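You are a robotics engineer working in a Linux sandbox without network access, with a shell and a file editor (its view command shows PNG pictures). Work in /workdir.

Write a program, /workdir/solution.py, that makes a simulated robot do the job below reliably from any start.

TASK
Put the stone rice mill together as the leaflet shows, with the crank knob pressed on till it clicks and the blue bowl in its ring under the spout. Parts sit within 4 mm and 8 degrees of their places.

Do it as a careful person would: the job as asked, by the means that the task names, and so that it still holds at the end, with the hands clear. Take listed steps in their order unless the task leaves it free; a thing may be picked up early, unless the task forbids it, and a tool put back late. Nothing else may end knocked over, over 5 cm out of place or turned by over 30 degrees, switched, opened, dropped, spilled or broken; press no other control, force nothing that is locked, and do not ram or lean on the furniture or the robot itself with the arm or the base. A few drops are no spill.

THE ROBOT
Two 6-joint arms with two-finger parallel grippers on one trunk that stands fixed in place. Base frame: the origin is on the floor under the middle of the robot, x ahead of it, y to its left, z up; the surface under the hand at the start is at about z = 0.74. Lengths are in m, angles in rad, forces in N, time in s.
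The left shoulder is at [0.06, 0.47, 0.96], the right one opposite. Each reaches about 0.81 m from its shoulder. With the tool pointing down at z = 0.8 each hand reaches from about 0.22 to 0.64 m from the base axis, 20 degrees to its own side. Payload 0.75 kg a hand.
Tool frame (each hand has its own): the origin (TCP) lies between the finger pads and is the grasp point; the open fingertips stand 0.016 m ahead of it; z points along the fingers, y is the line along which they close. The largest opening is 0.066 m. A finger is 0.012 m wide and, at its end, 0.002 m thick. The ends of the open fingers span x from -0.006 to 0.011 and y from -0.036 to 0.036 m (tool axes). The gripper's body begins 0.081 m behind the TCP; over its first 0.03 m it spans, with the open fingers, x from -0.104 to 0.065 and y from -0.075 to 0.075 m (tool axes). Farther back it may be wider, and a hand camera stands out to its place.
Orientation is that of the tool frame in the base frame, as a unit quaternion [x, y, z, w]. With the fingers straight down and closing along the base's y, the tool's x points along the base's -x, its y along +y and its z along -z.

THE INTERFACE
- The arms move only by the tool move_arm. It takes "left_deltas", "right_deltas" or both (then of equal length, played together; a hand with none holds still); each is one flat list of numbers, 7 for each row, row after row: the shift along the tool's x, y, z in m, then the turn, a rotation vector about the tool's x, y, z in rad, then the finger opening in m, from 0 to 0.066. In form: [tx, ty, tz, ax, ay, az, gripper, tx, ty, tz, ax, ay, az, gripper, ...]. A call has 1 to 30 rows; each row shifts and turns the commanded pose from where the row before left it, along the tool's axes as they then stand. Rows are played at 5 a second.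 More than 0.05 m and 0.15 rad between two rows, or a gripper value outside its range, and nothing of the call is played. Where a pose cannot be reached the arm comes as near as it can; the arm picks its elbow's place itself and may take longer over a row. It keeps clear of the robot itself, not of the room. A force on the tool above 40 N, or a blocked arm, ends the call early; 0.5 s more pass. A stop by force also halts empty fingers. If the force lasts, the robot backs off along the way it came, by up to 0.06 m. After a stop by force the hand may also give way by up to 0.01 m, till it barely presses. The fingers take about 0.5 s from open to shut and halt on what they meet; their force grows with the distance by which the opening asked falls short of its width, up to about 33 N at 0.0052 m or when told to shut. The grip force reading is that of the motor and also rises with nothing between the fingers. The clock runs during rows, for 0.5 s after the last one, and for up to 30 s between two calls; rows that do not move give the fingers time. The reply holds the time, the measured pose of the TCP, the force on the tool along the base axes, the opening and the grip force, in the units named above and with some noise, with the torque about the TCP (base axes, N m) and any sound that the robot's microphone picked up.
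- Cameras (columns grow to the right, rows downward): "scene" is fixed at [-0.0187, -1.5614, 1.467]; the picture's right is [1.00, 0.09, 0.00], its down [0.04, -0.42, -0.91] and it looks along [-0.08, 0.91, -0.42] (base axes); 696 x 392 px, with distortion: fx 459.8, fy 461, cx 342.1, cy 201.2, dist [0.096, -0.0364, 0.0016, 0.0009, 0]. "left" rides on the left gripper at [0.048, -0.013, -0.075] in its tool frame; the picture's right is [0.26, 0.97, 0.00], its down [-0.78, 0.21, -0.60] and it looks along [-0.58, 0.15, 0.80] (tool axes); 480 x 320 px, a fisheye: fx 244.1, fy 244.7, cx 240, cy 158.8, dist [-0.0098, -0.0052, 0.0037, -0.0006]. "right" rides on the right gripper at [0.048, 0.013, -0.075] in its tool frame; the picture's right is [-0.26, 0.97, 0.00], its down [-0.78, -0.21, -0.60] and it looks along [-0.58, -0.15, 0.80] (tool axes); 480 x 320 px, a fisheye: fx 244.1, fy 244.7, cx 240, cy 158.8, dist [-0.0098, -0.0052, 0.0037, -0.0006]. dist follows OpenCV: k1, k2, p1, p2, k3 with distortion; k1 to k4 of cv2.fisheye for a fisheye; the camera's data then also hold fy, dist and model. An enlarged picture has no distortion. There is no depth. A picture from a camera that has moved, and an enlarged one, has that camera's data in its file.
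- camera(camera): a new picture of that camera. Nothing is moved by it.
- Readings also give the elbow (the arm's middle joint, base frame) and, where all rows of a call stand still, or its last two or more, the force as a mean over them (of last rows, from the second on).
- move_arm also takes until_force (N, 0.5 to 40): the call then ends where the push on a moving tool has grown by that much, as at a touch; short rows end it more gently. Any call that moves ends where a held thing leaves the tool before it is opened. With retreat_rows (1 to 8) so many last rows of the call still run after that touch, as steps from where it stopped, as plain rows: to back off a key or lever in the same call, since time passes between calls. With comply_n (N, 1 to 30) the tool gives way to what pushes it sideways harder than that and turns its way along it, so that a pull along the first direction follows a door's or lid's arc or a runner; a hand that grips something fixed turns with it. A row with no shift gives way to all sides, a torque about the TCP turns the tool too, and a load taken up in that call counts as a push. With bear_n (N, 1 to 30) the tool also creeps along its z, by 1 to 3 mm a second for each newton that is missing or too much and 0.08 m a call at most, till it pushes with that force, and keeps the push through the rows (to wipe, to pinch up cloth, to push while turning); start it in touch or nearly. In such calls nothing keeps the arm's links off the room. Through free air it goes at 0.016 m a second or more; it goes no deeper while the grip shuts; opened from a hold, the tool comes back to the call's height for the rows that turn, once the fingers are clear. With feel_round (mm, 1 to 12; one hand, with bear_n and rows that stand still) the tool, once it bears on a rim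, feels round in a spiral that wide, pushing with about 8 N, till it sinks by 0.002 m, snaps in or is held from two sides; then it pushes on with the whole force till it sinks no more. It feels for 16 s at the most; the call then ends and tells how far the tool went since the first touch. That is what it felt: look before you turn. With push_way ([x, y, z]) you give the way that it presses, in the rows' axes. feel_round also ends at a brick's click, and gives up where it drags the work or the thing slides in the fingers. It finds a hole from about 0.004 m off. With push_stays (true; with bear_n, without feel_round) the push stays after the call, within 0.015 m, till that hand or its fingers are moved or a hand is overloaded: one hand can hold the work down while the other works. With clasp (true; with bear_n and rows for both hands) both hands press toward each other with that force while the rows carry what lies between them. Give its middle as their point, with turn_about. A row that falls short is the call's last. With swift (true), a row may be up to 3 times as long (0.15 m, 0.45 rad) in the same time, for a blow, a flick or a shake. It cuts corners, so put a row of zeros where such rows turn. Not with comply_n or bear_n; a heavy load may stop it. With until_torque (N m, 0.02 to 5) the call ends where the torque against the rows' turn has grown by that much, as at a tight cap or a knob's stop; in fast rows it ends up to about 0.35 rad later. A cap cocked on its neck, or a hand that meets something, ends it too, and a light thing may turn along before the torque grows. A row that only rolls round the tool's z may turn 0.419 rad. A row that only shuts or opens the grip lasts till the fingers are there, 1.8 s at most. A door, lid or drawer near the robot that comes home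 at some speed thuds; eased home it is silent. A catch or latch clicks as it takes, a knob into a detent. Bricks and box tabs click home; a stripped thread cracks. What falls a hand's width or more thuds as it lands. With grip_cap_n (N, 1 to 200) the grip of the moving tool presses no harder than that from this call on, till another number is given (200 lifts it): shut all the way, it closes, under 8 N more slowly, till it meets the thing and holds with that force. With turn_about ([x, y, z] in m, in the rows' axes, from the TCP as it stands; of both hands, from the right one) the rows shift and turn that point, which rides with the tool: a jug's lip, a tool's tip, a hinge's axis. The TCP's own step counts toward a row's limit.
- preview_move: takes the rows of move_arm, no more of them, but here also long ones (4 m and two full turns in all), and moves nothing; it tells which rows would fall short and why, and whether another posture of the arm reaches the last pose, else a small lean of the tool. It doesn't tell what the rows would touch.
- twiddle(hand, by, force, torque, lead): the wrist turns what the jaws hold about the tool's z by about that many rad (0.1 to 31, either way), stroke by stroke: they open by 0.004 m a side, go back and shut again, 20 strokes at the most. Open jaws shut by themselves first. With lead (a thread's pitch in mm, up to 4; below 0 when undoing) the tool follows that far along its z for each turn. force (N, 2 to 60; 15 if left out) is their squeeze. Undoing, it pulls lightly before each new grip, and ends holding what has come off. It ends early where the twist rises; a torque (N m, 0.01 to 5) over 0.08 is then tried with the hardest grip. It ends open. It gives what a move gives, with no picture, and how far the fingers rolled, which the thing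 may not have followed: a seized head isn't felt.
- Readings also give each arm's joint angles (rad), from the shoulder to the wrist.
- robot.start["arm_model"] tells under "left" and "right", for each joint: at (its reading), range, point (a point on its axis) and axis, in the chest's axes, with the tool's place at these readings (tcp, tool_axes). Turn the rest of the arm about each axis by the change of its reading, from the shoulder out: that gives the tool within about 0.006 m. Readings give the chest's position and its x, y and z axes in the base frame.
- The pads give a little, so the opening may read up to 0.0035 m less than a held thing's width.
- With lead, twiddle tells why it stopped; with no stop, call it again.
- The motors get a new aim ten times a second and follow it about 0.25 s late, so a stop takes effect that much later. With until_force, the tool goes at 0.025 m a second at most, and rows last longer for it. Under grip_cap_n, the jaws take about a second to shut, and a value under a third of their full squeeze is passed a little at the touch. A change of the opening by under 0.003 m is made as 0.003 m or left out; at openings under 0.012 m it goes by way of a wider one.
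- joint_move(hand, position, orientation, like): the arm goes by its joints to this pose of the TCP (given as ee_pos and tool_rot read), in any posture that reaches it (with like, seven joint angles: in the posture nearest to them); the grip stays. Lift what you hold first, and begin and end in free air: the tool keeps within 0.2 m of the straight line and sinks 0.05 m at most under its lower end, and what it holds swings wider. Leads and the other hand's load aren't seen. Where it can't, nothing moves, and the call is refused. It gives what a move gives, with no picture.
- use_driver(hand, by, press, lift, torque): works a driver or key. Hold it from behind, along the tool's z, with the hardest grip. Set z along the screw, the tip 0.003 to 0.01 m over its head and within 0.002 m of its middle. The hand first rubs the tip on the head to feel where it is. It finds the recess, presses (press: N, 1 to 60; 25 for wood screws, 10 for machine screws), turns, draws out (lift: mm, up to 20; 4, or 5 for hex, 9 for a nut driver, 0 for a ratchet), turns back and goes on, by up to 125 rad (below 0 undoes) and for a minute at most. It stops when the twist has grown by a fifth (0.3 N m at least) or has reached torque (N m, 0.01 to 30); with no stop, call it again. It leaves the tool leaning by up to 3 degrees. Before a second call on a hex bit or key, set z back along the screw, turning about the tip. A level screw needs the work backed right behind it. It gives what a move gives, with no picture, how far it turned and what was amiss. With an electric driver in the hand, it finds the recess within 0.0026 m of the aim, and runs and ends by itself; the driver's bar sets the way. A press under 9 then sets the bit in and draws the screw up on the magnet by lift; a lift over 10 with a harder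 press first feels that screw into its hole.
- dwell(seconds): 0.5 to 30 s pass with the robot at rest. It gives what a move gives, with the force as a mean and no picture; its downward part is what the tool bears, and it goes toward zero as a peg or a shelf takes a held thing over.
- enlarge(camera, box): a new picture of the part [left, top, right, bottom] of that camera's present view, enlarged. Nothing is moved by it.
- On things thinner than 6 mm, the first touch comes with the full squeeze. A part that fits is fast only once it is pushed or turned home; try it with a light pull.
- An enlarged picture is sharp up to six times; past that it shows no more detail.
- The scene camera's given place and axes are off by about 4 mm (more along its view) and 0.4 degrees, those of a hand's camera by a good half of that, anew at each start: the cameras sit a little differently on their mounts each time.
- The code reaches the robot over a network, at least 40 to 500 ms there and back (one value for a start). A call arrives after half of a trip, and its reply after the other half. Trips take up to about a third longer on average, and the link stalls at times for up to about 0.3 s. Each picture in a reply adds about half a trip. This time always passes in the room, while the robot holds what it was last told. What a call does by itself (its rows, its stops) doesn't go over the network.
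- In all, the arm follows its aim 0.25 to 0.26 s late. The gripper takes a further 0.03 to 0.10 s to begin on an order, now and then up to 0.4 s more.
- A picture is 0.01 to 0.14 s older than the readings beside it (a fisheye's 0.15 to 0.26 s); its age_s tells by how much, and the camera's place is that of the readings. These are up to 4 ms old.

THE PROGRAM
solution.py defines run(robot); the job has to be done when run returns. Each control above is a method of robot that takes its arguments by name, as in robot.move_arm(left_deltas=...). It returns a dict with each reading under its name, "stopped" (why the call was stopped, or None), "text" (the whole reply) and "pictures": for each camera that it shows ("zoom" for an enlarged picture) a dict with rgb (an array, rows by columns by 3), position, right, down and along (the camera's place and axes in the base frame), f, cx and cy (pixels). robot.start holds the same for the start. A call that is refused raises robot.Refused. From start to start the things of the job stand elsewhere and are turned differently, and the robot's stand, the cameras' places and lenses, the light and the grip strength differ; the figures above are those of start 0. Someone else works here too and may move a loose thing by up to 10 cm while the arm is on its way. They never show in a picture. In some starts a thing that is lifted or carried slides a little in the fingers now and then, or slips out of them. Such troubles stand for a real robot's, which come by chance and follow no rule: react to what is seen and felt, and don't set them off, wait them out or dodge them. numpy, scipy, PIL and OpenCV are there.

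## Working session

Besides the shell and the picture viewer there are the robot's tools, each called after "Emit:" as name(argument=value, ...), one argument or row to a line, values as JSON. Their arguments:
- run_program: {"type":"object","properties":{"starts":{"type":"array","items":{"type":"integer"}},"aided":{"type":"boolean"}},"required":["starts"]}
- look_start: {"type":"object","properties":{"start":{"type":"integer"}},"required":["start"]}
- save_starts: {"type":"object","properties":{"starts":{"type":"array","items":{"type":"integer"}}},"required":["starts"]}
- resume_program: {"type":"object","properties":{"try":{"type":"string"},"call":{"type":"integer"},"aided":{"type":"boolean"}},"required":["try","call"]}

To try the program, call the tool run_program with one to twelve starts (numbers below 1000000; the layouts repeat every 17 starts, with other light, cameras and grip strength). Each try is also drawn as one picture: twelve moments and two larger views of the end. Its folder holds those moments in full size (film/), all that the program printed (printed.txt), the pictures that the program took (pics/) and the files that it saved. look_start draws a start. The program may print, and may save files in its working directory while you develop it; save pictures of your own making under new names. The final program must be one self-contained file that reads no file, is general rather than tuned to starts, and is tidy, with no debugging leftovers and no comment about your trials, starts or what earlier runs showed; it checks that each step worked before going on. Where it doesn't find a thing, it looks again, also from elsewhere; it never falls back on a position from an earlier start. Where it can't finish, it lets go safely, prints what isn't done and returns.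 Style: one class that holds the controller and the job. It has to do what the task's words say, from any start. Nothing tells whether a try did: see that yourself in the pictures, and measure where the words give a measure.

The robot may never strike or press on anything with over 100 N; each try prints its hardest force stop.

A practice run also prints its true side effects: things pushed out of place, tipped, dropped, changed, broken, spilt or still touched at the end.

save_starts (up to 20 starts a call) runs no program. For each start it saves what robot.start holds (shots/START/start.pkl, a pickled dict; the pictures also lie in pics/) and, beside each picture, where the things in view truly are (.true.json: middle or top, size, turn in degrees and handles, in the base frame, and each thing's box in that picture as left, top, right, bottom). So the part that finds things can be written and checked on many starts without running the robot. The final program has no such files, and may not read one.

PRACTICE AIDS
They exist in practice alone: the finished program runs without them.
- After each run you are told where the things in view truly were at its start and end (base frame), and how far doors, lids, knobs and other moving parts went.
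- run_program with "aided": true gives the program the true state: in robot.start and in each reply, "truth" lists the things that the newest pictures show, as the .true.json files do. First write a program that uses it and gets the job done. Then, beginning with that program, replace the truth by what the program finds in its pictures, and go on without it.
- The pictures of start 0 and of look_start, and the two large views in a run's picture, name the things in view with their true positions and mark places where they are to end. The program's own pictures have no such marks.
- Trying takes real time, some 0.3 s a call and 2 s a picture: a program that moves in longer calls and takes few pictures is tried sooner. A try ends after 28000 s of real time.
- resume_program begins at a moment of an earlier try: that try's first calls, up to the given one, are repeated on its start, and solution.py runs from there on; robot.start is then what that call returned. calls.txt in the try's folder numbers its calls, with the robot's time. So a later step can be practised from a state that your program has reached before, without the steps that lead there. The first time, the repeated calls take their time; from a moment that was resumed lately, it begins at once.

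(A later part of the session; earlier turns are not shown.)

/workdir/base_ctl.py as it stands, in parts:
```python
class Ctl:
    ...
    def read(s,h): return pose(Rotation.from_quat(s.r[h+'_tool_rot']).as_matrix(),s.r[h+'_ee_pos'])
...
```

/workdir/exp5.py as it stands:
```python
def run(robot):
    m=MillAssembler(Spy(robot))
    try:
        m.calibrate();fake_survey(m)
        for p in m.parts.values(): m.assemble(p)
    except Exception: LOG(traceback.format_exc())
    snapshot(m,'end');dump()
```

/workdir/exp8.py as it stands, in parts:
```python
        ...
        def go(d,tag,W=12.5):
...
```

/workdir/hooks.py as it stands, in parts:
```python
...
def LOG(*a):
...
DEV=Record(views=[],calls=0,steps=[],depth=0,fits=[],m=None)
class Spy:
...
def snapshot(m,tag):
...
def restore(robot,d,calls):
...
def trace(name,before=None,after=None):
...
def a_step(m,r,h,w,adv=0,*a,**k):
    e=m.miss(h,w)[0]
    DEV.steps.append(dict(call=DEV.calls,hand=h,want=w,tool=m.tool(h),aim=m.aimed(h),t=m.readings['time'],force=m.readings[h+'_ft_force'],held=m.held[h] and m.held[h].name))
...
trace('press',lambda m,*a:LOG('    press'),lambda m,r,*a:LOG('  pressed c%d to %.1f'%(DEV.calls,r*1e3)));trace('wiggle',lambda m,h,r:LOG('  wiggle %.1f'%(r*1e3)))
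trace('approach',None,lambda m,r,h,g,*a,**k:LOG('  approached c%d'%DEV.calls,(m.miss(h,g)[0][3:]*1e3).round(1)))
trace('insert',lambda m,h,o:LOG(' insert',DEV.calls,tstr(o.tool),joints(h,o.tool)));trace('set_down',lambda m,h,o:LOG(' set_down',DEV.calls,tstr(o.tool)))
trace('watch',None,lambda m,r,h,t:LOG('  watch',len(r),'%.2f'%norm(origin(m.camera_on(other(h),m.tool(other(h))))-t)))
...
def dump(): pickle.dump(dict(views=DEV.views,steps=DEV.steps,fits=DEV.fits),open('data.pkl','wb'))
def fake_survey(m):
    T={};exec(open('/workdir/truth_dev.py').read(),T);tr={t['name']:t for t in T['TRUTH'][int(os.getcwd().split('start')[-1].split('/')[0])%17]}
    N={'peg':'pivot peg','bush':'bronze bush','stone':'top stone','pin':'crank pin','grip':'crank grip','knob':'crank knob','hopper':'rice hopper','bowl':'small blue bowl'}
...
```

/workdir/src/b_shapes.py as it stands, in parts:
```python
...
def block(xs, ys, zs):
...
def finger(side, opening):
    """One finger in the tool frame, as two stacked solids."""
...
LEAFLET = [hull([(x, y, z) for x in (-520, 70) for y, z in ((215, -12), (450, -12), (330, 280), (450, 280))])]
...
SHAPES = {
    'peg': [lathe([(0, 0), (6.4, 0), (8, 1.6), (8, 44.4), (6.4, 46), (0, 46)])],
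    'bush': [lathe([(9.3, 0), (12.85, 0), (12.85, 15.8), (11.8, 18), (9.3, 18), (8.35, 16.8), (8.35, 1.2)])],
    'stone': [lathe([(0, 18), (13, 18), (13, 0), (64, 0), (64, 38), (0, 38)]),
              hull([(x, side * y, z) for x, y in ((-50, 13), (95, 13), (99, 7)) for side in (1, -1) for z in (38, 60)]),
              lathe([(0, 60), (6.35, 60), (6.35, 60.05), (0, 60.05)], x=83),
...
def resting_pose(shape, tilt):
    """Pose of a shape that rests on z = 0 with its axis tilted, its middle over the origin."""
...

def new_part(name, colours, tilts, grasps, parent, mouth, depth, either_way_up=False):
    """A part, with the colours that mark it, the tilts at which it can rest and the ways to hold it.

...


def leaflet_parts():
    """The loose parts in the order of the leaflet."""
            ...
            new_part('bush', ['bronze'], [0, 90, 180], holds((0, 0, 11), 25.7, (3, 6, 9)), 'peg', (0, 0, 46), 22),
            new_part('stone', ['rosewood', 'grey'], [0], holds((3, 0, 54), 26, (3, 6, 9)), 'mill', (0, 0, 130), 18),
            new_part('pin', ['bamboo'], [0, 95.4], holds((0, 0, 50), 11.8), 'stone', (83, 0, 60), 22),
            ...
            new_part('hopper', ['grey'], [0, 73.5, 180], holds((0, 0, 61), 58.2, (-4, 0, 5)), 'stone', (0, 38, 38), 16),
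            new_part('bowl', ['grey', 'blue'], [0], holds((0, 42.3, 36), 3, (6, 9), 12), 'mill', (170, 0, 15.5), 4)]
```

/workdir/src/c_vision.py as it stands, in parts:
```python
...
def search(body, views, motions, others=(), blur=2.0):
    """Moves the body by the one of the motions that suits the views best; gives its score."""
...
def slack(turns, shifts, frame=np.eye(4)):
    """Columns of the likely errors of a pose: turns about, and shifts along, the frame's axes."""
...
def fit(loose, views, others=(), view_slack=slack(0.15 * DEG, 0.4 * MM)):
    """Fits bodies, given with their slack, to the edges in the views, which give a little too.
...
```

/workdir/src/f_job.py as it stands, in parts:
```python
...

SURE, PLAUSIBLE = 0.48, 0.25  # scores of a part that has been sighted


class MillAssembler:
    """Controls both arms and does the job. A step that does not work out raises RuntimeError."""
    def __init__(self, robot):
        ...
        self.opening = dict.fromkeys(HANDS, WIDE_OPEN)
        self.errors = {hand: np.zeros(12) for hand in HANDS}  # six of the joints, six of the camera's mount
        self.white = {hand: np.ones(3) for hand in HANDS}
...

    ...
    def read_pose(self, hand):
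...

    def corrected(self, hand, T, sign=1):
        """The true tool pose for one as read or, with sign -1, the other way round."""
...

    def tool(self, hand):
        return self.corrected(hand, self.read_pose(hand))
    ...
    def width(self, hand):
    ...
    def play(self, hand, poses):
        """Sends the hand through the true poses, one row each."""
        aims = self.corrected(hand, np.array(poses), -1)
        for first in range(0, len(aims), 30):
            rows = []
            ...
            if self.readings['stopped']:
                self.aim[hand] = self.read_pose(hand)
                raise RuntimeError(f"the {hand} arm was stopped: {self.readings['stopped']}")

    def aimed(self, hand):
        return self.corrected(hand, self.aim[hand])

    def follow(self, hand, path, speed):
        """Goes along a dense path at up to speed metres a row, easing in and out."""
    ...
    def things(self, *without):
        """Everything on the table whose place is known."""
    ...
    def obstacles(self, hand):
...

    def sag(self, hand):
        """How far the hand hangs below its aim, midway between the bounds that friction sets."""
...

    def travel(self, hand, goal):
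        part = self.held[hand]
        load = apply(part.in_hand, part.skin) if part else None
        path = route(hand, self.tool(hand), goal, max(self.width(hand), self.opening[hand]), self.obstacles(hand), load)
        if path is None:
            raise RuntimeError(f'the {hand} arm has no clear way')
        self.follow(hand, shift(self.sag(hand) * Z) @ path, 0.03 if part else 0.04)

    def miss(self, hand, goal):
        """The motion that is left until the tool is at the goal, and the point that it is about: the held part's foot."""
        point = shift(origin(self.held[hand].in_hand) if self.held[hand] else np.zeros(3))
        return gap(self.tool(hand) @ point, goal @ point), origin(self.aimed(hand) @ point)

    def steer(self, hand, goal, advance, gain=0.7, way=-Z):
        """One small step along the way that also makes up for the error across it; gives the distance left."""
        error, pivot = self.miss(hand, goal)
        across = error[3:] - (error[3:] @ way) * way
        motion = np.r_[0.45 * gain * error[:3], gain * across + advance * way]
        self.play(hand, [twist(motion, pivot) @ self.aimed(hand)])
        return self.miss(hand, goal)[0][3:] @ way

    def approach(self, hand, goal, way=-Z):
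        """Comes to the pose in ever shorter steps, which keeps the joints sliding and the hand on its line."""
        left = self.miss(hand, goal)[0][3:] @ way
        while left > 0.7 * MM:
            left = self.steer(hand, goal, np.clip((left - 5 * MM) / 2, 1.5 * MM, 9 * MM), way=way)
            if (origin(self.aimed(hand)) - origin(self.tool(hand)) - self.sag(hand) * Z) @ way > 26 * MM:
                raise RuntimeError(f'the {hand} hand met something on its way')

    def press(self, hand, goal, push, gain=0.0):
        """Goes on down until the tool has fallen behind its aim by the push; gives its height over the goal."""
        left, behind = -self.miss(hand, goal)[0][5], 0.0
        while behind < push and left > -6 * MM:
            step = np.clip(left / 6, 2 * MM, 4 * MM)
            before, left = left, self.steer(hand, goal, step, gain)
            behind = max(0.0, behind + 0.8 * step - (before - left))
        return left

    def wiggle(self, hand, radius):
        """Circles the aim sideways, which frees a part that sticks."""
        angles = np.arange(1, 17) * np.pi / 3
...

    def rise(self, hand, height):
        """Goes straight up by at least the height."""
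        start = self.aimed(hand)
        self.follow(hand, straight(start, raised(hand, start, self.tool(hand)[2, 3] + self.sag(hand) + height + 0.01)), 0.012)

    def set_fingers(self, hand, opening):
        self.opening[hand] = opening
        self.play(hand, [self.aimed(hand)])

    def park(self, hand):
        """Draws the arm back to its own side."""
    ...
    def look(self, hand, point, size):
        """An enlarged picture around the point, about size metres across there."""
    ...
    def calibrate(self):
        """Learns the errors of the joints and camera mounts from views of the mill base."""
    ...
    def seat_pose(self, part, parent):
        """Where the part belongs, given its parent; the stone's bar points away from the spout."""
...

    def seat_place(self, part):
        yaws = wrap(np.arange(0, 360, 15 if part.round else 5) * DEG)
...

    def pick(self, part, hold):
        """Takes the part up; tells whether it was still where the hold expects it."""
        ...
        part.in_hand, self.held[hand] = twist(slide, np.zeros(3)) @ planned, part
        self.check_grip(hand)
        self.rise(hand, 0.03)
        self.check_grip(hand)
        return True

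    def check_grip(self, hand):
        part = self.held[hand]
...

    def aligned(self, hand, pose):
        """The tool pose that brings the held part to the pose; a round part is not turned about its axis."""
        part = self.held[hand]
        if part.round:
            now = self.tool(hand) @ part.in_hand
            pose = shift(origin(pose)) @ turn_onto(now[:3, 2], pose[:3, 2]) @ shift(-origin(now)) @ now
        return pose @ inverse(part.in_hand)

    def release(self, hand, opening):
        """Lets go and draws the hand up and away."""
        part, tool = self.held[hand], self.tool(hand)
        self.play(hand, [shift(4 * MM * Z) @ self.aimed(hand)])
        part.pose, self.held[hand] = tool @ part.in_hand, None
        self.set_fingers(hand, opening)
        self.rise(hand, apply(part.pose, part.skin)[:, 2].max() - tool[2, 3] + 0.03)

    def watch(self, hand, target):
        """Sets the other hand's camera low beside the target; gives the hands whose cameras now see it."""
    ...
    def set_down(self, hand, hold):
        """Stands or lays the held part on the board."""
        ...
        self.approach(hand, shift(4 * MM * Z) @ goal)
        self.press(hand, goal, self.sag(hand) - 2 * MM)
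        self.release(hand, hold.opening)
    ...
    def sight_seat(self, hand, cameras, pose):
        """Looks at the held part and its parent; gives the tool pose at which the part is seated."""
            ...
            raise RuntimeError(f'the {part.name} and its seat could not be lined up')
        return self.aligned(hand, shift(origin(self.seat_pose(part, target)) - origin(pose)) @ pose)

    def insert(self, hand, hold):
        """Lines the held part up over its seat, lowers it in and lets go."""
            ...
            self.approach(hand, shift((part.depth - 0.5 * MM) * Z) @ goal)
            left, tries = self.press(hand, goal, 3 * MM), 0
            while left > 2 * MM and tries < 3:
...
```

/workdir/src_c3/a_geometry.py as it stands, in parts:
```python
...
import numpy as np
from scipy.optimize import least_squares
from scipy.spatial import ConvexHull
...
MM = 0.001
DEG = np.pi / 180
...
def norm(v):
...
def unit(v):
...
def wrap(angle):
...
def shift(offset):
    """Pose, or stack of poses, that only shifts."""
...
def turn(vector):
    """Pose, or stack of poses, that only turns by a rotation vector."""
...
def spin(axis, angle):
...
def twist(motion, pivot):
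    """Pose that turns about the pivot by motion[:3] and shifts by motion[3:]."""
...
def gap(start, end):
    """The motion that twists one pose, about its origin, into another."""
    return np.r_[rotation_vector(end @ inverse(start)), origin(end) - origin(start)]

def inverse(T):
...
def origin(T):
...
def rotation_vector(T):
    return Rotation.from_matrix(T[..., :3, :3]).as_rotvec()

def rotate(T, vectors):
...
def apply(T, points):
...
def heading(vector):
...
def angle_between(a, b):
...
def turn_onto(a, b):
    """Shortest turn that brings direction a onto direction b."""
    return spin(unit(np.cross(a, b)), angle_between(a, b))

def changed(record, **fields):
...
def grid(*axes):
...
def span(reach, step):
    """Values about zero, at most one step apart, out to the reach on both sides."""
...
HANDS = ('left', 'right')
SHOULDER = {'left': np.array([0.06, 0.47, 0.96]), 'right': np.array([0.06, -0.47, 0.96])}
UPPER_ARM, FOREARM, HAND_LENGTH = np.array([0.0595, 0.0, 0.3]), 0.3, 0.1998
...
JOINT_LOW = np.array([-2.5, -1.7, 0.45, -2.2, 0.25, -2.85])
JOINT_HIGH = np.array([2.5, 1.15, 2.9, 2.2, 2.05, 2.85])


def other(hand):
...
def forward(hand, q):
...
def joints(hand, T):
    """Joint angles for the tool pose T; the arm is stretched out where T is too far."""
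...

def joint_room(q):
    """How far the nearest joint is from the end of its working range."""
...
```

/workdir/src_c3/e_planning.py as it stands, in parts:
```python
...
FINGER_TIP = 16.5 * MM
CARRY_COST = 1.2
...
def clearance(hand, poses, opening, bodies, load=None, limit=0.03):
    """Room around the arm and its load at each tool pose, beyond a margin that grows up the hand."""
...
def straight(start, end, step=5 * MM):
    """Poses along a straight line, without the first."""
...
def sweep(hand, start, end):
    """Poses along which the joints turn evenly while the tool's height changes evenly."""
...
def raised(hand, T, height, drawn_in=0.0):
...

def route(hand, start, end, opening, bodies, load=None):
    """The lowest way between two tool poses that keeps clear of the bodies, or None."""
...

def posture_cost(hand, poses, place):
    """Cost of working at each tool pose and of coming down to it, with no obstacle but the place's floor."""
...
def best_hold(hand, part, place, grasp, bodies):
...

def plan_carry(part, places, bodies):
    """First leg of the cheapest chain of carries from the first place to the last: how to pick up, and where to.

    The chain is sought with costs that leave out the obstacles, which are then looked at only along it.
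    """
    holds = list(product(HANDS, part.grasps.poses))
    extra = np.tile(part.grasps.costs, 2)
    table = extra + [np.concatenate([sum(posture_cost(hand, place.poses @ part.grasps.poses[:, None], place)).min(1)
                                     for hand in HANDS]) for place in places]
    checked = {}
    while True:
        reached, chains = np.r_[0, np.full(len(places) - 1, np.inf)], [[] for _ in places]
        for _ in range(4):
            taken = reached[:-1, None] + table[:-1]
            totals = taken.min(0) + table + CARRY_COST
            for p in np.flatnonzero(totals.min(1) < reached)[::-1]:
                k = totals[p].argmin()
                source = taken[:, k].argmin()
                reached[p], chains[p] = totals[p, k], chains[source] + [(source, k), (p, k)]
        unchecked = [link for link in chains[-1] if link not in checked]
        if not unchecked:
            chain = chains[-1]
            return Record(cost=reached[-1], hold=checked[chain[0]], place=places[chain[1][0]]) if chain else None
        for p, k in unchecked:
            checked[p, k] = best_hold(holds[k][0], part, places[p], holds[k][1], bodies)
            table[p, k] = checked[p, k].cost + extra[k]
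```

```bash
cd /workdir
cat > ed.py <<'E'
# helper for editing src files
class F:
    def __init__(s,p): s.p='/workdir/'+p;s.t=open(s.p).read()
    def rep(s,a,b,n=1):
        assert s.t.count(a)>=1,('missing',a);assert n!=1 or s.t.count(a)==1,('many',a);s.t=s.t.replace(a,b);return s
    def cut(s,a,b,new):
        assert s.t.count(a)==1,('count',s.t.count(a),a);i=s.t.index(a);j=s.t.index(b,i) if b else len(s.t);s.t=s.t[:i]+new+s.t[j:];return s
    def save(s): open(s.p,'w').write(s.t)
A,B,C,D,E,J=(F('src/'+n) for n in('a_geometry.py','b_shapes.py','c_vision.py','d_finding.py','e_planning.py','f_job.py'));H=F('hooks.py')
def save():
    for f in(A,B,C,D,E,J,H): f.save()
E
python3 - <<'EOF'
from ed import *
A.rep("from scipy.optimize import least_squares","from scipy.optimize import least_squares, lsq_linear")
A.rep("return np.r_[rotation_vector(end @ inverse(start)), origin(end) - origin(start)]","return np.concatenate([rotation_vector(end @ inverse(start)), origin(end) - origin(start)], -1)")
A.rep("return Rotation.from_matrix(T[..., :3, :3]).as_rotvec()","return Rotation.from_matrix(T[..., :3, :3].reshape(-1, 3, 3)).as_rotvec().reshape(T.shape[:-2] + (3,))")
A.rep("return spin(unit(np.cross(a, b)), angle_between(a, b))","return turn(unit(np.cross(a, b)) * angle_between(a, b)[..., None])")
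A.rep("JOINT_HIGH = np.array([2.5, 1.15, 2.9, 2.2, 2.05, 2.85])\n","JOINT_HIGH = np.array([2.5, 1.15, 2.9, 2.2, 2.05, 2.85])\nSTIFFNESS = np.array([100, 145, 200, 55, 55, 55])  # N m per rad\n")
A.rep("def joint_room(q):",'''def jacobian(hand, q, point=np.zeros(3)):
    """For each joint, how its turning twists the tool about a point of the tool."""
    q = q[..., None, :]
    return gap(forward(hand, q) @ shift(point), forward(hand, q + 1e-6 * np.eye(6)) @ shift(point)) / 1e-6


def joint_room(q):''')
B.cut("def new_part(","def leaflet_parts",'''def new_part(name, colours, tilts, grasps, parent, mouth, depth, either_way_up=False, weight=0.0, lead_in=(0, 0, 0)):
    """A part, with the colours that mark it, the tilts at which it can rest and the ways to hold it.

    It goes into or onto its parent at the mouth, a point in the parent's frame, by the depth (mm). It comes down
    beside the mouth by the lead-in if something is overhead. A weight (N) is given where it bends the arm.
    """
    shape = SHAPES[name]
    turns = spin(Z, np.arange(0, 360, 15 if len(shape) == 1 else 360) * DEG)
    flipped = twist(np.r_[np.pi * Y, 0, 0, 0], shape[0].middle) @ turns
    return Record(name=name, shape=shape, colours=colours, grasps=grasps, either_way_up=either_way_up, weight=weight,
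                  parent=parent, mouth=np.array(mouth) * MM, depth=depth * MM, lead_in=np.array(lead_in) * MM,
                  round=len(shape) == 1, rests=[resting_pose(shape, tilt * DEG) for tilt in tilts],
                  likenesses=np.concatenate([turns, flipped]) if either_way_up else turns,
                  radius=max(norm(solid.middle - shape[0].middle) + solid.radius for solid in shape),
                  skin=skin(shape, shape[0].radius / 5), pose=None, score=0.0, in_hand=None, seated=False)


''')
B.rep("'mill', (0, 0, 130), 18)","'mill', (0, 0, 130), 18,\n                     weight=12.5)").rep("'mill', (170, 0, 15.5), 4)","'mill', (170, 0, 15.5), 4,\n                     lead_in=(25, 0, 0))")
E.cut("def route(","def posture_cost",'''def hoisted(hand, path):
    """The path changed for a load that the shoulder can hold but not lift.

    The load stays level and swings outward on the elbow wherever the shoulder would have to rise.
    """
    level = turn_onto(rotate(path, path[0, 2, :3]), Z) @ shift(-origin(path)) @ path
    wrist = origin(path) - HAND_LENGTH * path[:, :3, 2] - SHOULDER[hand]
    wrist[:, 2] += HAND_LENGTH * (path[:, 2, 2] - level[:, 2, 2])
    shoulder = joints(hand, path)[:, 1]
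    elbow = rotate(spin(Y, np.maximum.accumulate(np.minimum(shoulder, max(shoulder[[0, -1]])))), UPPER_ARM)
    reach = elbow[:, 0] + np.sqrt(np.maximum(FOREARM ** 2 - (wrist[:, 2] - elbow[:, 2]) ** 2, 0))
    wrist[:, :2] *= (reach / norm(wrist[:, :2]))[:, None]
    return shift(SHOULDER[hand] + wrist) @ level @ shift(HAND_LENGTH * Z)


def route(hand, start, end, opening, bodies, part=None):
    """The lowest way between two tool poses that keeps the arm and its part clear of the bodies, or None."""
    best, best_room = None, -2 * MM
    load, heavy = part and apply(part.in_hand, part.skin), part and part.weight
    ends = clearance(hand, np.array([start, end]), opening, bodies, load)
    floor = min(start[2, 3], end[2, 3])
    detours = [(0, swing) for swing in (0, 0.1, -0.1, 0.2, -0.2, 0.35)] if heavy else [(0, 0), (0.06, 0), (0.14, 0)]
    for height, (drawn_in, swing) in product((0, 0.03, 0.06, 0.1, 0.14, 0.17, 0.2, 0.25, 0.32), detours):
        if floor + height > 1.25:
            break
        a, b = (raised(hand, T, floor + height, drawn_in) for T in (start, end))
        a = twist(np.r_[swing * np.sign(SHOULDER[hand][1]) * Z, 0, 0, 0], SHOULDER[hand]) @ a
        path = np.concatenate([[start], straight(start, a, 0.012), sweep(hand, a, b), straight(b, end, 0.012)])
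        path = hoisted(hand, path) if heavy else path
        if joint_room(joints(hand, path)).min() < min(joint_room(joints(hand, start)), 0) - (0 if heavy else 0.1):
            continue
        near_ends = [room - 1 * MM + 0.15 * norm(origin(path) - origin(T)) for room, T in zip(ends, (start, end))]
        room = (clearance(hand, path, opening, bodies, load) - np.minimum(np.minimum(*near_ends), 0.018)).min()
        if room > 0:
            return path
        if room > best_room:
            best, best_room = path, room
    return best


''')
E.cut("def plan_carry(",None,'''def plan_carry(part, places, bodies):
    """First leg of the cheapest chain of carries from the first place to a seat: how to pick up, and where to.

    The chain is sought with costs that leave out the obstacles, which are then looked at only along it.
    """
    grasps, seats = part.grasps.poses, np.array([place.seat for place in places])
    holds, extra = list(product(HANDS, grasps)), np.tile(part.grasps.costs, 2)
    table = extra + [np.concatenate([sum(posture_cost(hand, place.poses @ grasps[:, None], place)).min(1)
                                     for hand in HANDS]) for place in places]
    taking, bringing = (np.array([np.concatenate([joints(hand, shift(up * place.lift * Z) @ place.poses[0] @ grasps)[:, 1]
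                                                  for hand in HANDS]) for place in places]) for up in (0, 1))
    checked = {}
    while True:
        reached, chains = np.r_[0, np.full(len(places) - 1, np.inf)], [[] for _ in places]
        pending = ~seats
        while pending.any() and reached[pending].min() + CARRY_COST + table[seats].min() < reached[seats].min():
            source = np.where(pending, reached, np.inf).argmin()
            pending[source] = False
            usable = np.flatnonzero(table[source] < np.inf)
            totals = reached[source] + CARRY_COST + table[source, usable] + table[:, usable]
            if part.weight:  # the shoulder may only sink on the way
                totals[bringing[:, usable] < taking[source, usable] + 0.02] = np.inf
            for p in np.flatnonzero(totals.min(1, initial=np.inf) < reached):
                k = usable[totals[p].argmin()]
                reached[p], chains[p] = totals[p].min(), chains[source] + [(source, k), (p, k)]
        end = np.where(seats, reached, np.inf).argmin()
        chain = chains[end]
        unchecked = [link for link in chain if link not in checked]
        if not unchecked:
            return Record(cost=reached[end], hold=checked[chain[0]], place=places[chain[1][0]]) if chain else None
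        for p, k in unchecked:
            checked[p, k] = best_hold(holds[k][0], part, places[p], holds[k][1], bodies)
            table[p, k] = checked[p, k].cost + extra[k]


def pokes(tip):
    """Tool poses of all leans that put the shut fingertips at the point."""
    bearing, tilt, roll = grid(np.arange(0, 360, 15), np.arange(0, 60, 5), [0, 90, -90]).T * DEG
    return shift(tip) @ spin(Z, bearing) @ spin(Y, np.pi - tilt) @ spin(Z, roll) @ shift([-2 * MM, 0, -FINGER_TIP])


def bar_pokes(side):
    """Tool poses in the stone's frame at which the shut fingers touch one side of the bar's free end."""
    touches = pokes(np.array([80, 0, 45]) * MM)
    points = apply(touches, skin(finger(1, 0) + finger(-1, 0), 3 * MM))
    nearest = np.where(points[..., 2] < 60 * MM, side * points[..., 1], np.inf).min(1)
    return shift(np.outer(13 * MM - nearest, side * Y)) @ touches


def best_poke(touches, poses, back, bodies):
    """The cheapest hand and touch that serve at all the poses of a part and that can be reached from back."""
    place = Record(floor=0.0, costs=0.0, lift=0.02)
    costs = np.array([sum(posture_cost(hand, poses[:, None] @ touches, place)).max(0) for hand in HANDS])
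    for h, k in zip(*np.unravel_index(np.argsort(costs, axis=None)[:np.isfinite(costs).sum()], costs.shape)):
        way = shift(np.outer([0, 0.015, 0.03], Z)) @ poses[0] @ shift(back) @ touches[k]
        if clearance(HANDS[h], way, 0.0, bodies).min() > 3 * MM:
            return HANDS[h], touches[k]
    raise RuntimeError('there is no way to bring the fingertips there')
''')
J.rep("SURE, PLAUSIBLE = 0.48, 0.25  # scores of a part that has been sighted\n","SURE, PLAUSIBLE = 0.48, 0.25  # scores of a part that has been sighted\nSAG = 5 * MM  # how far a hand hangs below its aim, midway between the bounds that friction sets\n")
J.rep("        self.errors = {hand: np.zeros(12)","        self.load = dict.fromkeys(HANDS, 0.0)  # upward force that each hand is to bring up\n        self.lead = dict.fromkeys(HANDS, 0.0)  # how far the joints' aims lie ahead for that\n        self.errors = {hand: np.zeros(12)")
J.cut("    def corrected(","    def tool(",'''    def corrected(self, hand, T):
        """The true tool pose for one as read."""
        return forward(hand, joints(hand, T) + self.errors[hand][:6])

''')
J.rep("        aims = self.corrected(hand, np.array(poses), -1)\n","        q = joints(hand, np.array(poses))\n        leads = self.load[hand] * jacobian(hand, q)[..., 5] / STIFFNESS\n        aims, self.lead[hand] = forward(hand, q + leads - self.errors[hand][:6]), leads[-1]\n")
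J.rep("                self.aim[hand] = self.read_pose(hand)\n","                self.aim[hand], self.lead[hand] = self.read_pose(hand), 0.0\n")
J.rep("        return self.corrected(hand, self.aim[hand])","        return forward(hand, joints(hand, self.aim[hand]) + self.errors[hand][:6] - self.lead[hand])")
J.cut("    def sag(","    def press(",'''    def travel(self, hand, goal):
        part = self.held[hand]
        path = route(hand, self.tool(hand), goal, max(self.width(hand), self.opening[hand]), self.obstacles(hand), part)
        if path is None:
            raise RuntimeError(f'the {hand} arm has no clear way')
        self.follow(hand, shift(SAG * Z) @ path, 0.04 if not part else 0.008 if part.weight else 0.03)

    def foot(self, hand):
        """The point that the hand is steered by, in the tool's frame: the held part's foot, or the tool's origin."""
        return origin(self.held[hand].in_hand) if self.held[hand] else np.zeros(3)

    def miss(self, hand, goal):
        """The motion about the foot that is left until the tool is at the goal."""
        return gap(self.tool(hand) @ shift(self.foot(hand)), goal @ shift(self.foot(hand)))

    def steer(self, hand, goal, advance, gain=0.7, way=-Z):
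        """One small step along the way that also makes up for the error across it; gives the distance left.

        Near the goal the wrist takes over the corrections from the shoulder, whose friction swallows small ones.
        """
        part, error = self.held[hand], self.miss(hand, goal)
        left = error[3:] @ way
        error[3:] -= left * way
        rates = jacobian(hand, joints(hand, self.tool(hand)), self.foot(hand)).T
        ahead = np.linalg.solve(rates, np.r_[0, 0, 0, advance * way])
        bearable = np.array([0.5 * DEG, 0.5 * DEG, (5 if part else 1) * DEG, 0.1 * MM, 0.1 * MM, 0.1 * MM])
        easy = np.array([0.03, 0.004 + max(left, 0), 0.03, 0.05, 0.05, 0.05]) if way[2] else np.ones(6)
        least = [-1, -ahead[1] if part and part.weight else -1, -1, -1, -1, -1]
        step = lsq_linear(np.r_[rates / bearable[:, None], np.diag(1 / easy)], np.r_[gain * error / bearable, np.zeros(6)],
                          (least, 1), 'bvls').x
        self.play(hand, [forward(hand, joints(hand, self.aimed(hand)) + ahead + step)])
        return self.miss(hand, goal)[3:] @ way

    def lag(self, hand):
        return origin(self.aimed(hand)) - origin(self.tool(hand)) - SAG * Z

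    def approach(self, hand, goal, way=-Z):
        """Comes to the pose in ever shorter steps, which keeps the joints sliding and the hand on its line."""
        left = self.miss(hand, goal)[3:] @ way
        while left > 0.7 * MM:
            left = self.steer(hand, goal, np.clip((left - 5 * MM) / 2, 1.5 * MM, 9 * MM), way=way)
            if self.lag(hand) @ way > 30 * MM:
                raise RuntimeError(f'the {hand} hand met something on its way')

''')
J.rep("-self.miss(hand, goal)[0][5]","-self.miss(hand, goal)[5]",2)
J.cut("    def rise(","    def set_fingers(",'''    def rise(self, hand, height):
        """Goes up by at least the height."""
        start, part = self.aimed(hand), self.held[hand]
        path = straight(start, raised(hand, start, self.tool(hand)[2, 3] + height + 3 * SAG))
        if part and part.weight:
            self.follow(hand, hoisted(hand, np.r_[[start], path]), 0.006)
        else:
            self.follow(hand, path, 0.012)

''')
J.cut("    def seat_place(","    def pick(",'''    def seat_places(self, part):
        """The part's seat; the stone may be set on at any turn, since it can be turned on its pivot."""
        turns = spin(Z, np.arange(0, 360, 15 if part.round else 360) * DEG)
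        return [Record(poses=self.seat_pose(part, self.parent(part)) @ spin(Z, yaw) @ turns, seat=True, floor=0.0,
                       costs=0.3 * abs(yaw), lift=part.depth + (0.02 if part.weight else 0.03))
                for yaw in ([0.0] if part.round else np.arange(-180, 180, 5) * DEG)]

    def plan(self, part):
        """The next leg of the part's way: straight to its seat or, if that is awkward, to a spot on the board."""
        bodies, places = self.things(part), [resting_place(part, part.pose), *self.seat_places(part)]
        leg = plan_carry(part, places, bodies)
        if leg is None or leg.cost > 2.5 * CARRY_COST:
            leg = plan_carry(part, places + free_places(part, self.board, bodies[1:]), bodies)
        if leg is None:
            raise RuntimeError(f'there is no way to carry the {part.name}')
        return leg

''')
J.rep("""        self.check_grip(hand)
        self.rise(hand, 0.03)
        self.check_grip(hand)
        return True
""","""        self.check_grip(hand)
        self.load[hand] = part.weight
        self.rise(hand, 0.0 if part.weight else 0.03)
        self.check_grip(hand)
        return True
""")
J.cut("    def aligned(","    def watch(",'''    def aligned(self, hand, pose):
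        """The tool pose that brings the held part's foot and axis to those of the pose."""
        now = self.tool(hand) @ self.held[hand].in_hand
        return shift(origin(pose)) @ turn_onto(now[:3, 2], pose[:3, 2]) @ shift(-origin(now)) @ self.tool(hand)

    def release(self, hand, opening):
        """Eases the arm, lets go and draws the hand up and away."""
        part, tool = self.held[hand], self.tool(hand)
        self.load[hand] = 0.0
        self.play(hand, [shift(2 * MM * Z) @ tool] * 2)
        part.pose, self.held[hand] = tool @ part.in_hand, None
        self.set_fingers(hand, opening)
        self.rise(hand, apply(part.pose, part.skin)[:, 2].max() - tool[2, 3] + 0.03)

''')
J.rep("self.press(hand, goal, self.sag(hand) - 2 * MM)","self.press(hand, goal, 3 * MM)")
J.rep("        return self.aligned(hand, shift(origin(self.seat_pose(part, target)) - origin(pose)) @ pose)","        return self.aligned(hand, shift(origin(self.seat_pose(part, target)) - origin(pose)) @ pose)")
J.cut("    def insert(",None,'''    def insert(self, hand, hold, lift):
        """Lines the held part up over its seat, lowers it in and lets go."""
        part = self.held[hand]
        aside = rotate(self.parent(part).pose, part.lead_in)
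        self.travel(hand, shift(aside + (lift + SAG) * Z) @ hold.tool)
        cameras = self.watch(hand, origin(hold.pose) + part.depth * Z)
        for _ in range(3):
            goal = shift((part.depth + 12 * MM) * Z) @ self.sight_seat(hand, cameras, hold.pose)
            self.approach(hand, shift(aside) @ goal)
            if aside.any():
                self.approach(hand, goal, -unit(aside))
            goal = self.sight_seat(hand, cameras, hold.pose)
            self.approach(hand, shift((part.depth - 0.5 * MM) * Z) @ goal)
            left, tries = self.press(hand, goal, 3 * MM), 0
            while left > 2 * MM and tries < 3:
                before = left
                self.wiggle(hand, (2 + tries) * MM)
                left = self.press(hand, goal, 1.5 * MM)
                tries = 0 if left < before - 2 * MM else tries + 1
            goal = self.sight_seat(hand, cameras, hold.pose)
            if -self.miss(hand, goal)[5] < 2 * MM:
                self.release(hand, hold.opening)
                part.seated = True
                return
            self.rise(hand, part.depth - left + 0.015)
        raise RuntimeError(f'the {part.name} did not go in')

    def assemble(self, part):
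        while not part.seated:
            leg = self.plan(part)
            hand = leg.hold.hand
            if self.pick(part, leg.hold):
                hold = best_hold(hand, part, leg.place, inverse(leg.hold.pose) @ leg.hold.tool, self.things())
                if leg.place.seat:
                    self.insert(hand, hold, leg.place.lift)
                else:
                    self.set_down(hand, hold)

    # ---- turning the stone

    def sight_stone(self, hand, reach):
        """Measures how the stone is turned on its pivot, with all that it carries; gives the turn that is left."""
        stone = self.parts['stone']
        view = self.look(hand, apply(stone.pose, [0.02, 0, 0.05]), 0.22)
        body, others = changed(stone), self.things(stone)
        search(body, [view], twist(np.outer(span(reach, 1 * DEG), [0, 0, 1, 0, 0, 0]), origin(stone.pose)), others, 3.0)
        fit([(body, slack([0, 0, 2 * DEG], 1 * MM))], [view], others)
        if body.match < 0.3:
            raise RuntimeError('the stone is not where it should be')
        self.note_turn(heading(rotate(inverse(stone.pose), body.pose[:3, 0])))
        return heading(rotate(inverse(stone.pose), -self.mill.pose[:3, 0]))

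    def note_turn(self, angle):
        motion = twist(np.r_[angle * Z, 0, 0, 0], origin(self.parts['stone'].pose))
        for part in self.parts.values():
            if part.seated and part.name not in ('peg', 'bush', 'bowl'):
                part.pose = motion @ part.pose

    def push_bar(self, angle):
        """Turns the stone by about the angle with shut fingers at the bar's end; gives the hand that did it."""
        stone, sign = self.parts['stone'], np.sign(angle)
        start, back = stone.pose, -sign * 10 * MM * Y
        hand, touch = best_poke(bar_pokes(-sign), start @ spin(Z, angle * np.array([0, 0.5, 1])), back, self.things())
        self.park(other(hand))
        self.opening[hand] = 0.0
        self.travel(hand, shift(0.03 * Z) @ start @ shift(back) @ touch)
        self.approach(hand, start @ shift(back) @ touch)
        done, aim = -sign * 7 * DEG, angle - sign * 3 * DEG
        for _ in range(3):
            while sign * (aim - done) > 0.3 * DEG:
                pose = start @ spin(Z, done)
                way = sign * unit(np.cross(Z, origin(pose @ touch) - origin(pose)))
                self.steer(hand, pose @ touch, np.clip(0.04 * abs(aim - done), 1 * MM, 8 * MM), way=way)
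                before, done = done, wrap(heading(apply(inverse(start), origin(self.tool(hand)))) - heading(origin(touch)))
                if sign * done > 0:
                    self.note_turn(done - heading(rotate(inverse(start), stone.pose[:3, 0])))
                if self.lag(hand) @ way > 0.06:
                    raise RuntimeError('the stone does not turn')
            self.sight_stone(hand, 12 * DEG)
            aim = done + angle - heading(rotate(inverse(start), stone.pose[:3, 0]))
        self.play(hand, [shift(SAG * Z + rotate(stone.pose, back)) @ self.tool(hand)])
        self.rise(hand, 0.04)
        return hand

    def turn_stone(self, hand):
        """Turns the stone until its bar points away from the spout."""
        for _ in range(9):
            left = self.sight_stone(hand, 12 * DEG)
            if abs(left) < 1.2 * DEG:
                return
            hand = self.push_bar(np.clip(left, -65 * DEG, 65 * DEG))
        raise RuntimeError('the stone could not be turned to its place')
''')
H.rep("m.miss(h,w)[0]","m.miss(h,w)").rep("m.miss(h,g)[0][3:]","m.miss(h,g)[3:]").rep("trace('insert',lambda m,h,o:","trace('insert',lambda m,h,o,l:DEV.__setattr__('hand',h) or ")
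H.t+='''
trace('travel',None,lambda m,r,h,g:m.held[h] and LOG('  carried c%d'%DEV.calls,(gap(m.tool(h),g)[3:]*1e3).round(1),joints(h,m.tool(h))))
trace('push_bar',lambda m,a:LOG(' push_bar c%d %.1f'%(DEV.calls,a/DEG)),lambda m,r,a:LOG('  pushed by',r))
def a_stone(m,r,h,x): DEV.fits.append(DEV.fit);LOG('  stone#%d c%d left %.1f match %.2f'%(len(DEV.fits)-1,DEV.calls,r/DEG,DEV.fit[0][0].match))
trace('sight_stone',None,a_stone)
'''
save()
open('exp5.py','w').write('''def run(robot):
    if os.path.exists('/workdir/resume.txt'):
        path,calls=open('/workdir/resume.txt').read().split();d=pickle.load(open('/workdir/runs/%s/state_%03d.pkl'%(path,int(calls)),'rb'))
        m=restore(Spy(robot),d,int(calls));m.readings=dict(robot.start)
    else: m=MillAssembler(Spy(robot))
    try:
        if m.mill.pose is None: m.calibrate();fake_survey(m)
        for p in m.parts.values():
            if not p.seated:
                m.assemble(p)
                if p.name=='stone': m.turn_stone(DEV.hand)
    except Exception: LOG(traceback.format_exc()[-700:])
    snapshot(m,'end');dump()
''')
EOF
rm -f resume.txt
cat > t22.py <<'E'
# offline: stone plans and routes
from t16 import *
import dev
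G=load('abcdef');globals().update(G)
def mk(s):
    m=MillAssembler.__new__(MillAssembler);m.mill,m.board,m.parts=world(s);m.leaflet=Record(shape=LEAFLET,pose=m.board.pose);m.table=Record(shape=[block((150,1000),(-1000,1000),(-40,0))],pose=shift(.74*Z));m.held=dict.fromkeys(HANDS);return m
f=lambda h,T:'%.0f°%s %s'%(np.arccos(-T[2,2])/DEG,'^' if T[2,0]>.02 else '',' '.join('%.2f'%x for x in joints(h,T)[1:5]))
if __name__=='__main__':
  names=sys.argv[1].split(',')
  for s in map(int,sys.argv[2:]):
    m=mk(s)
    for n,p in m.parts.items():
      for leg in range(4 if n in names else 0):
        t=time.time()
        try: pl=m.plan(p)
        except RuntimeError as e: print(s,n,e);break
        h=pl.hold;g=inverse(h.pose)@h.tool;d=best_hold(h.hand,p,pl.place,g,m.things(p));t=time.time()-t;p.in_hand=inverse(g)
        st=raised(h.hand,h.tool,h.tool[2,3]+(.012 if p.weight else .035));st=hoisted(h.hand,np.array([h.tool,st]))[1] if p.weight else st
        end=shift((pl.place.lift+SAG if pl.place.seat else .04)*Z+(rotate(m.parent(p).pose,p.lead_in) if pl.place.seat else 0))@d.tool;t2=time.time();r=route(h.hand,st,end,p.grasps.width,m.things(p),p)
        print(s,n,h.hand[0],'%.1f'%pl.cost,'[%s]>[%s]'%(f(h.hand,h.tool),f(h.hand,end)),'yaw%.0f'%(heading((inverse(m.seat_pose(p,m.parent(p)))@d.pose)[:3,0])/DEG) if pl.place.seat else origin(d.pose)[:2],'%.0fs'%t,'NOROUTE' if r is None else 'route q2min %.2f off %.0f'%(joints(h.hand,r)[:,2].min(),norm(origin(r[-1])-origin(end))*1e3),'%.0fs'%(time.time()-t2),flush=True)
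        p.pose=d.pose
        if pl.place.seat: break
      p.pose=m.seat_pose(p,m.parent(p))
E
export OMP_NUM_THREADS=1; python3 t22.py stone 0 1 2 3 4 5 6 7 8 > /tmp/o1 & python3 t22.py stone 9 10 11 12 13 14 15 16 > /tmp/o2; wait; cat /tmp/o1 /tmp/o2
```

```text
0 stone l 3.0 [30° 0.55 1.76 -0.73 0.73]>[30° 0.80 0.72 -0.04 1.10] yaw35 1s route q2min 0.72 off 0 1s
1 stone l 3.0 [35° 0.70 1.49 -0.71 1.08]>[35° 0.74 0.86 -0.01 0.93] yaw40 0s route q2min 0.86 off 0 2s
2 stone there is no way to carry the stone
3 stone l 4.4 [10° 0.66 1.43 0.10 0.89]>[10° 0.74 1.15 0.16 1.34] [0.36 0.05] 2s route q2min 0.90 off 0 1s
3 stone r 2.4 [30° 0.73 1.40 -0.00 0.49]>[30° 0.75 0.81 0.00 1.05] yaw-45 0s NOROUTE 2s
4 stone l 2.2 [0° 0.68 1.40 0.00 1.07]>[0° 0.77 0.70 -0.00 1.68] yaw0 0s route q2min 0.70 off 0 2s
5 stone l 3.5 [30° 0.59 1.67 -0.35 0.39]>[30° 0.79 0.74 0.04 1.09] yaw-130 1s route q2min 0.74 off 0 1s
6 stone l 2.5 [15° 0.74 1.30 0.29 1.14]>[15° 0.77 0.72 -0.17 1.46] yaw15 0s route q2min 0.72 off 0 2s
7 stone l 3.0 [30° 0.82 1.22 0.12 0.58]>[30° 0.85 0.64 -0.01 1.13] yaw55 1s route q2min 0.64 off 0 1s
8 stone l 5.4 [30° 0.68 1.50 -0.63 0.72]>[30° 0.96 0.81 0.05 0.85] [ 0.36 -0.14] 2s route q2min 0.47 off 0 2s
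8 stone r 2.5 [20° 0.52 1.73 0.45 0.88]>[20° 0.74 0.78 0.01 1.27] yaw-50 1s NOROUTE 4s
9 stone l 1.7 [5° 0.64 1.47 -0.02 0.94]>[5° 0.68 0.86 0.05 1.53] yaw0 0s route q2min 0.86 off 0 1s
10 stone l 3.7 [30° 0.85 1.16 -0.49 1.38]>[30° 0.88 0.58 -0.11 1.17] yaw30 2s route q2min 0.58 off 0 2s
11 stone l 3.8 [5° 0.79 1.19 -0.05 1.09]>[5° 0.83 0.97 0.07 1.39] [ 0.31 -0.02] 1s route q2min 0.97 off 0 0s
11 stone r 1.8 [10° 0.65 1.47 -0.01 0.85]>[10° 0.67 0.88 0.15 1.51] yaw5 0s route q2min 0.88 off 0 1s
12 stone l 4.8 [10° 0.79 1.18 -0.03 0.99]>[10° 0.87 0.90 0.12 1.50] [0.36 0.02] 2s route q2min 0.55 off 0 2s
12 stone r 2.6 [30° 0.71 1.45 0.43 0.55]>[30° 0.73 0.85 0.11 1.05] yaw-40 0s NOROUTE 2s
13 stone l 2.9 [25° 0.76 1.31 0.34 1.37]>[25° 0.79 0.72 -0.21 1.25] yaw25 0s route q2min 0.72 off 0 2s
14 stone l 3.7 [35° 0.81 1.28 -0.72 0.98]>[35° 0.83 0.69 0.18 1.03] yaw-115 2s route q2min 0.69 off 0 2s
15 stone l 2.7 [15° 0.57 1.62 0.28 0.79]>[15° 0.60 1.02 -0.15 1.74] yaw-75 0s route q2min 1.02 off 0 2s
16 stone l 5.0 [15° 0.66 1.45 -0.03 0.77]>[15° 0.72 1.20 0.24 1.35] [0.36 0.07] 2s route q2min 0.92 off 0 1s
16 stone r 3.0 [35° 0.77 1.36 -0.02 0.40]>[35° 0.79 0.78 0.18 0.99] yaw-35 0s route q2min 0.78 off 0 1s
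```

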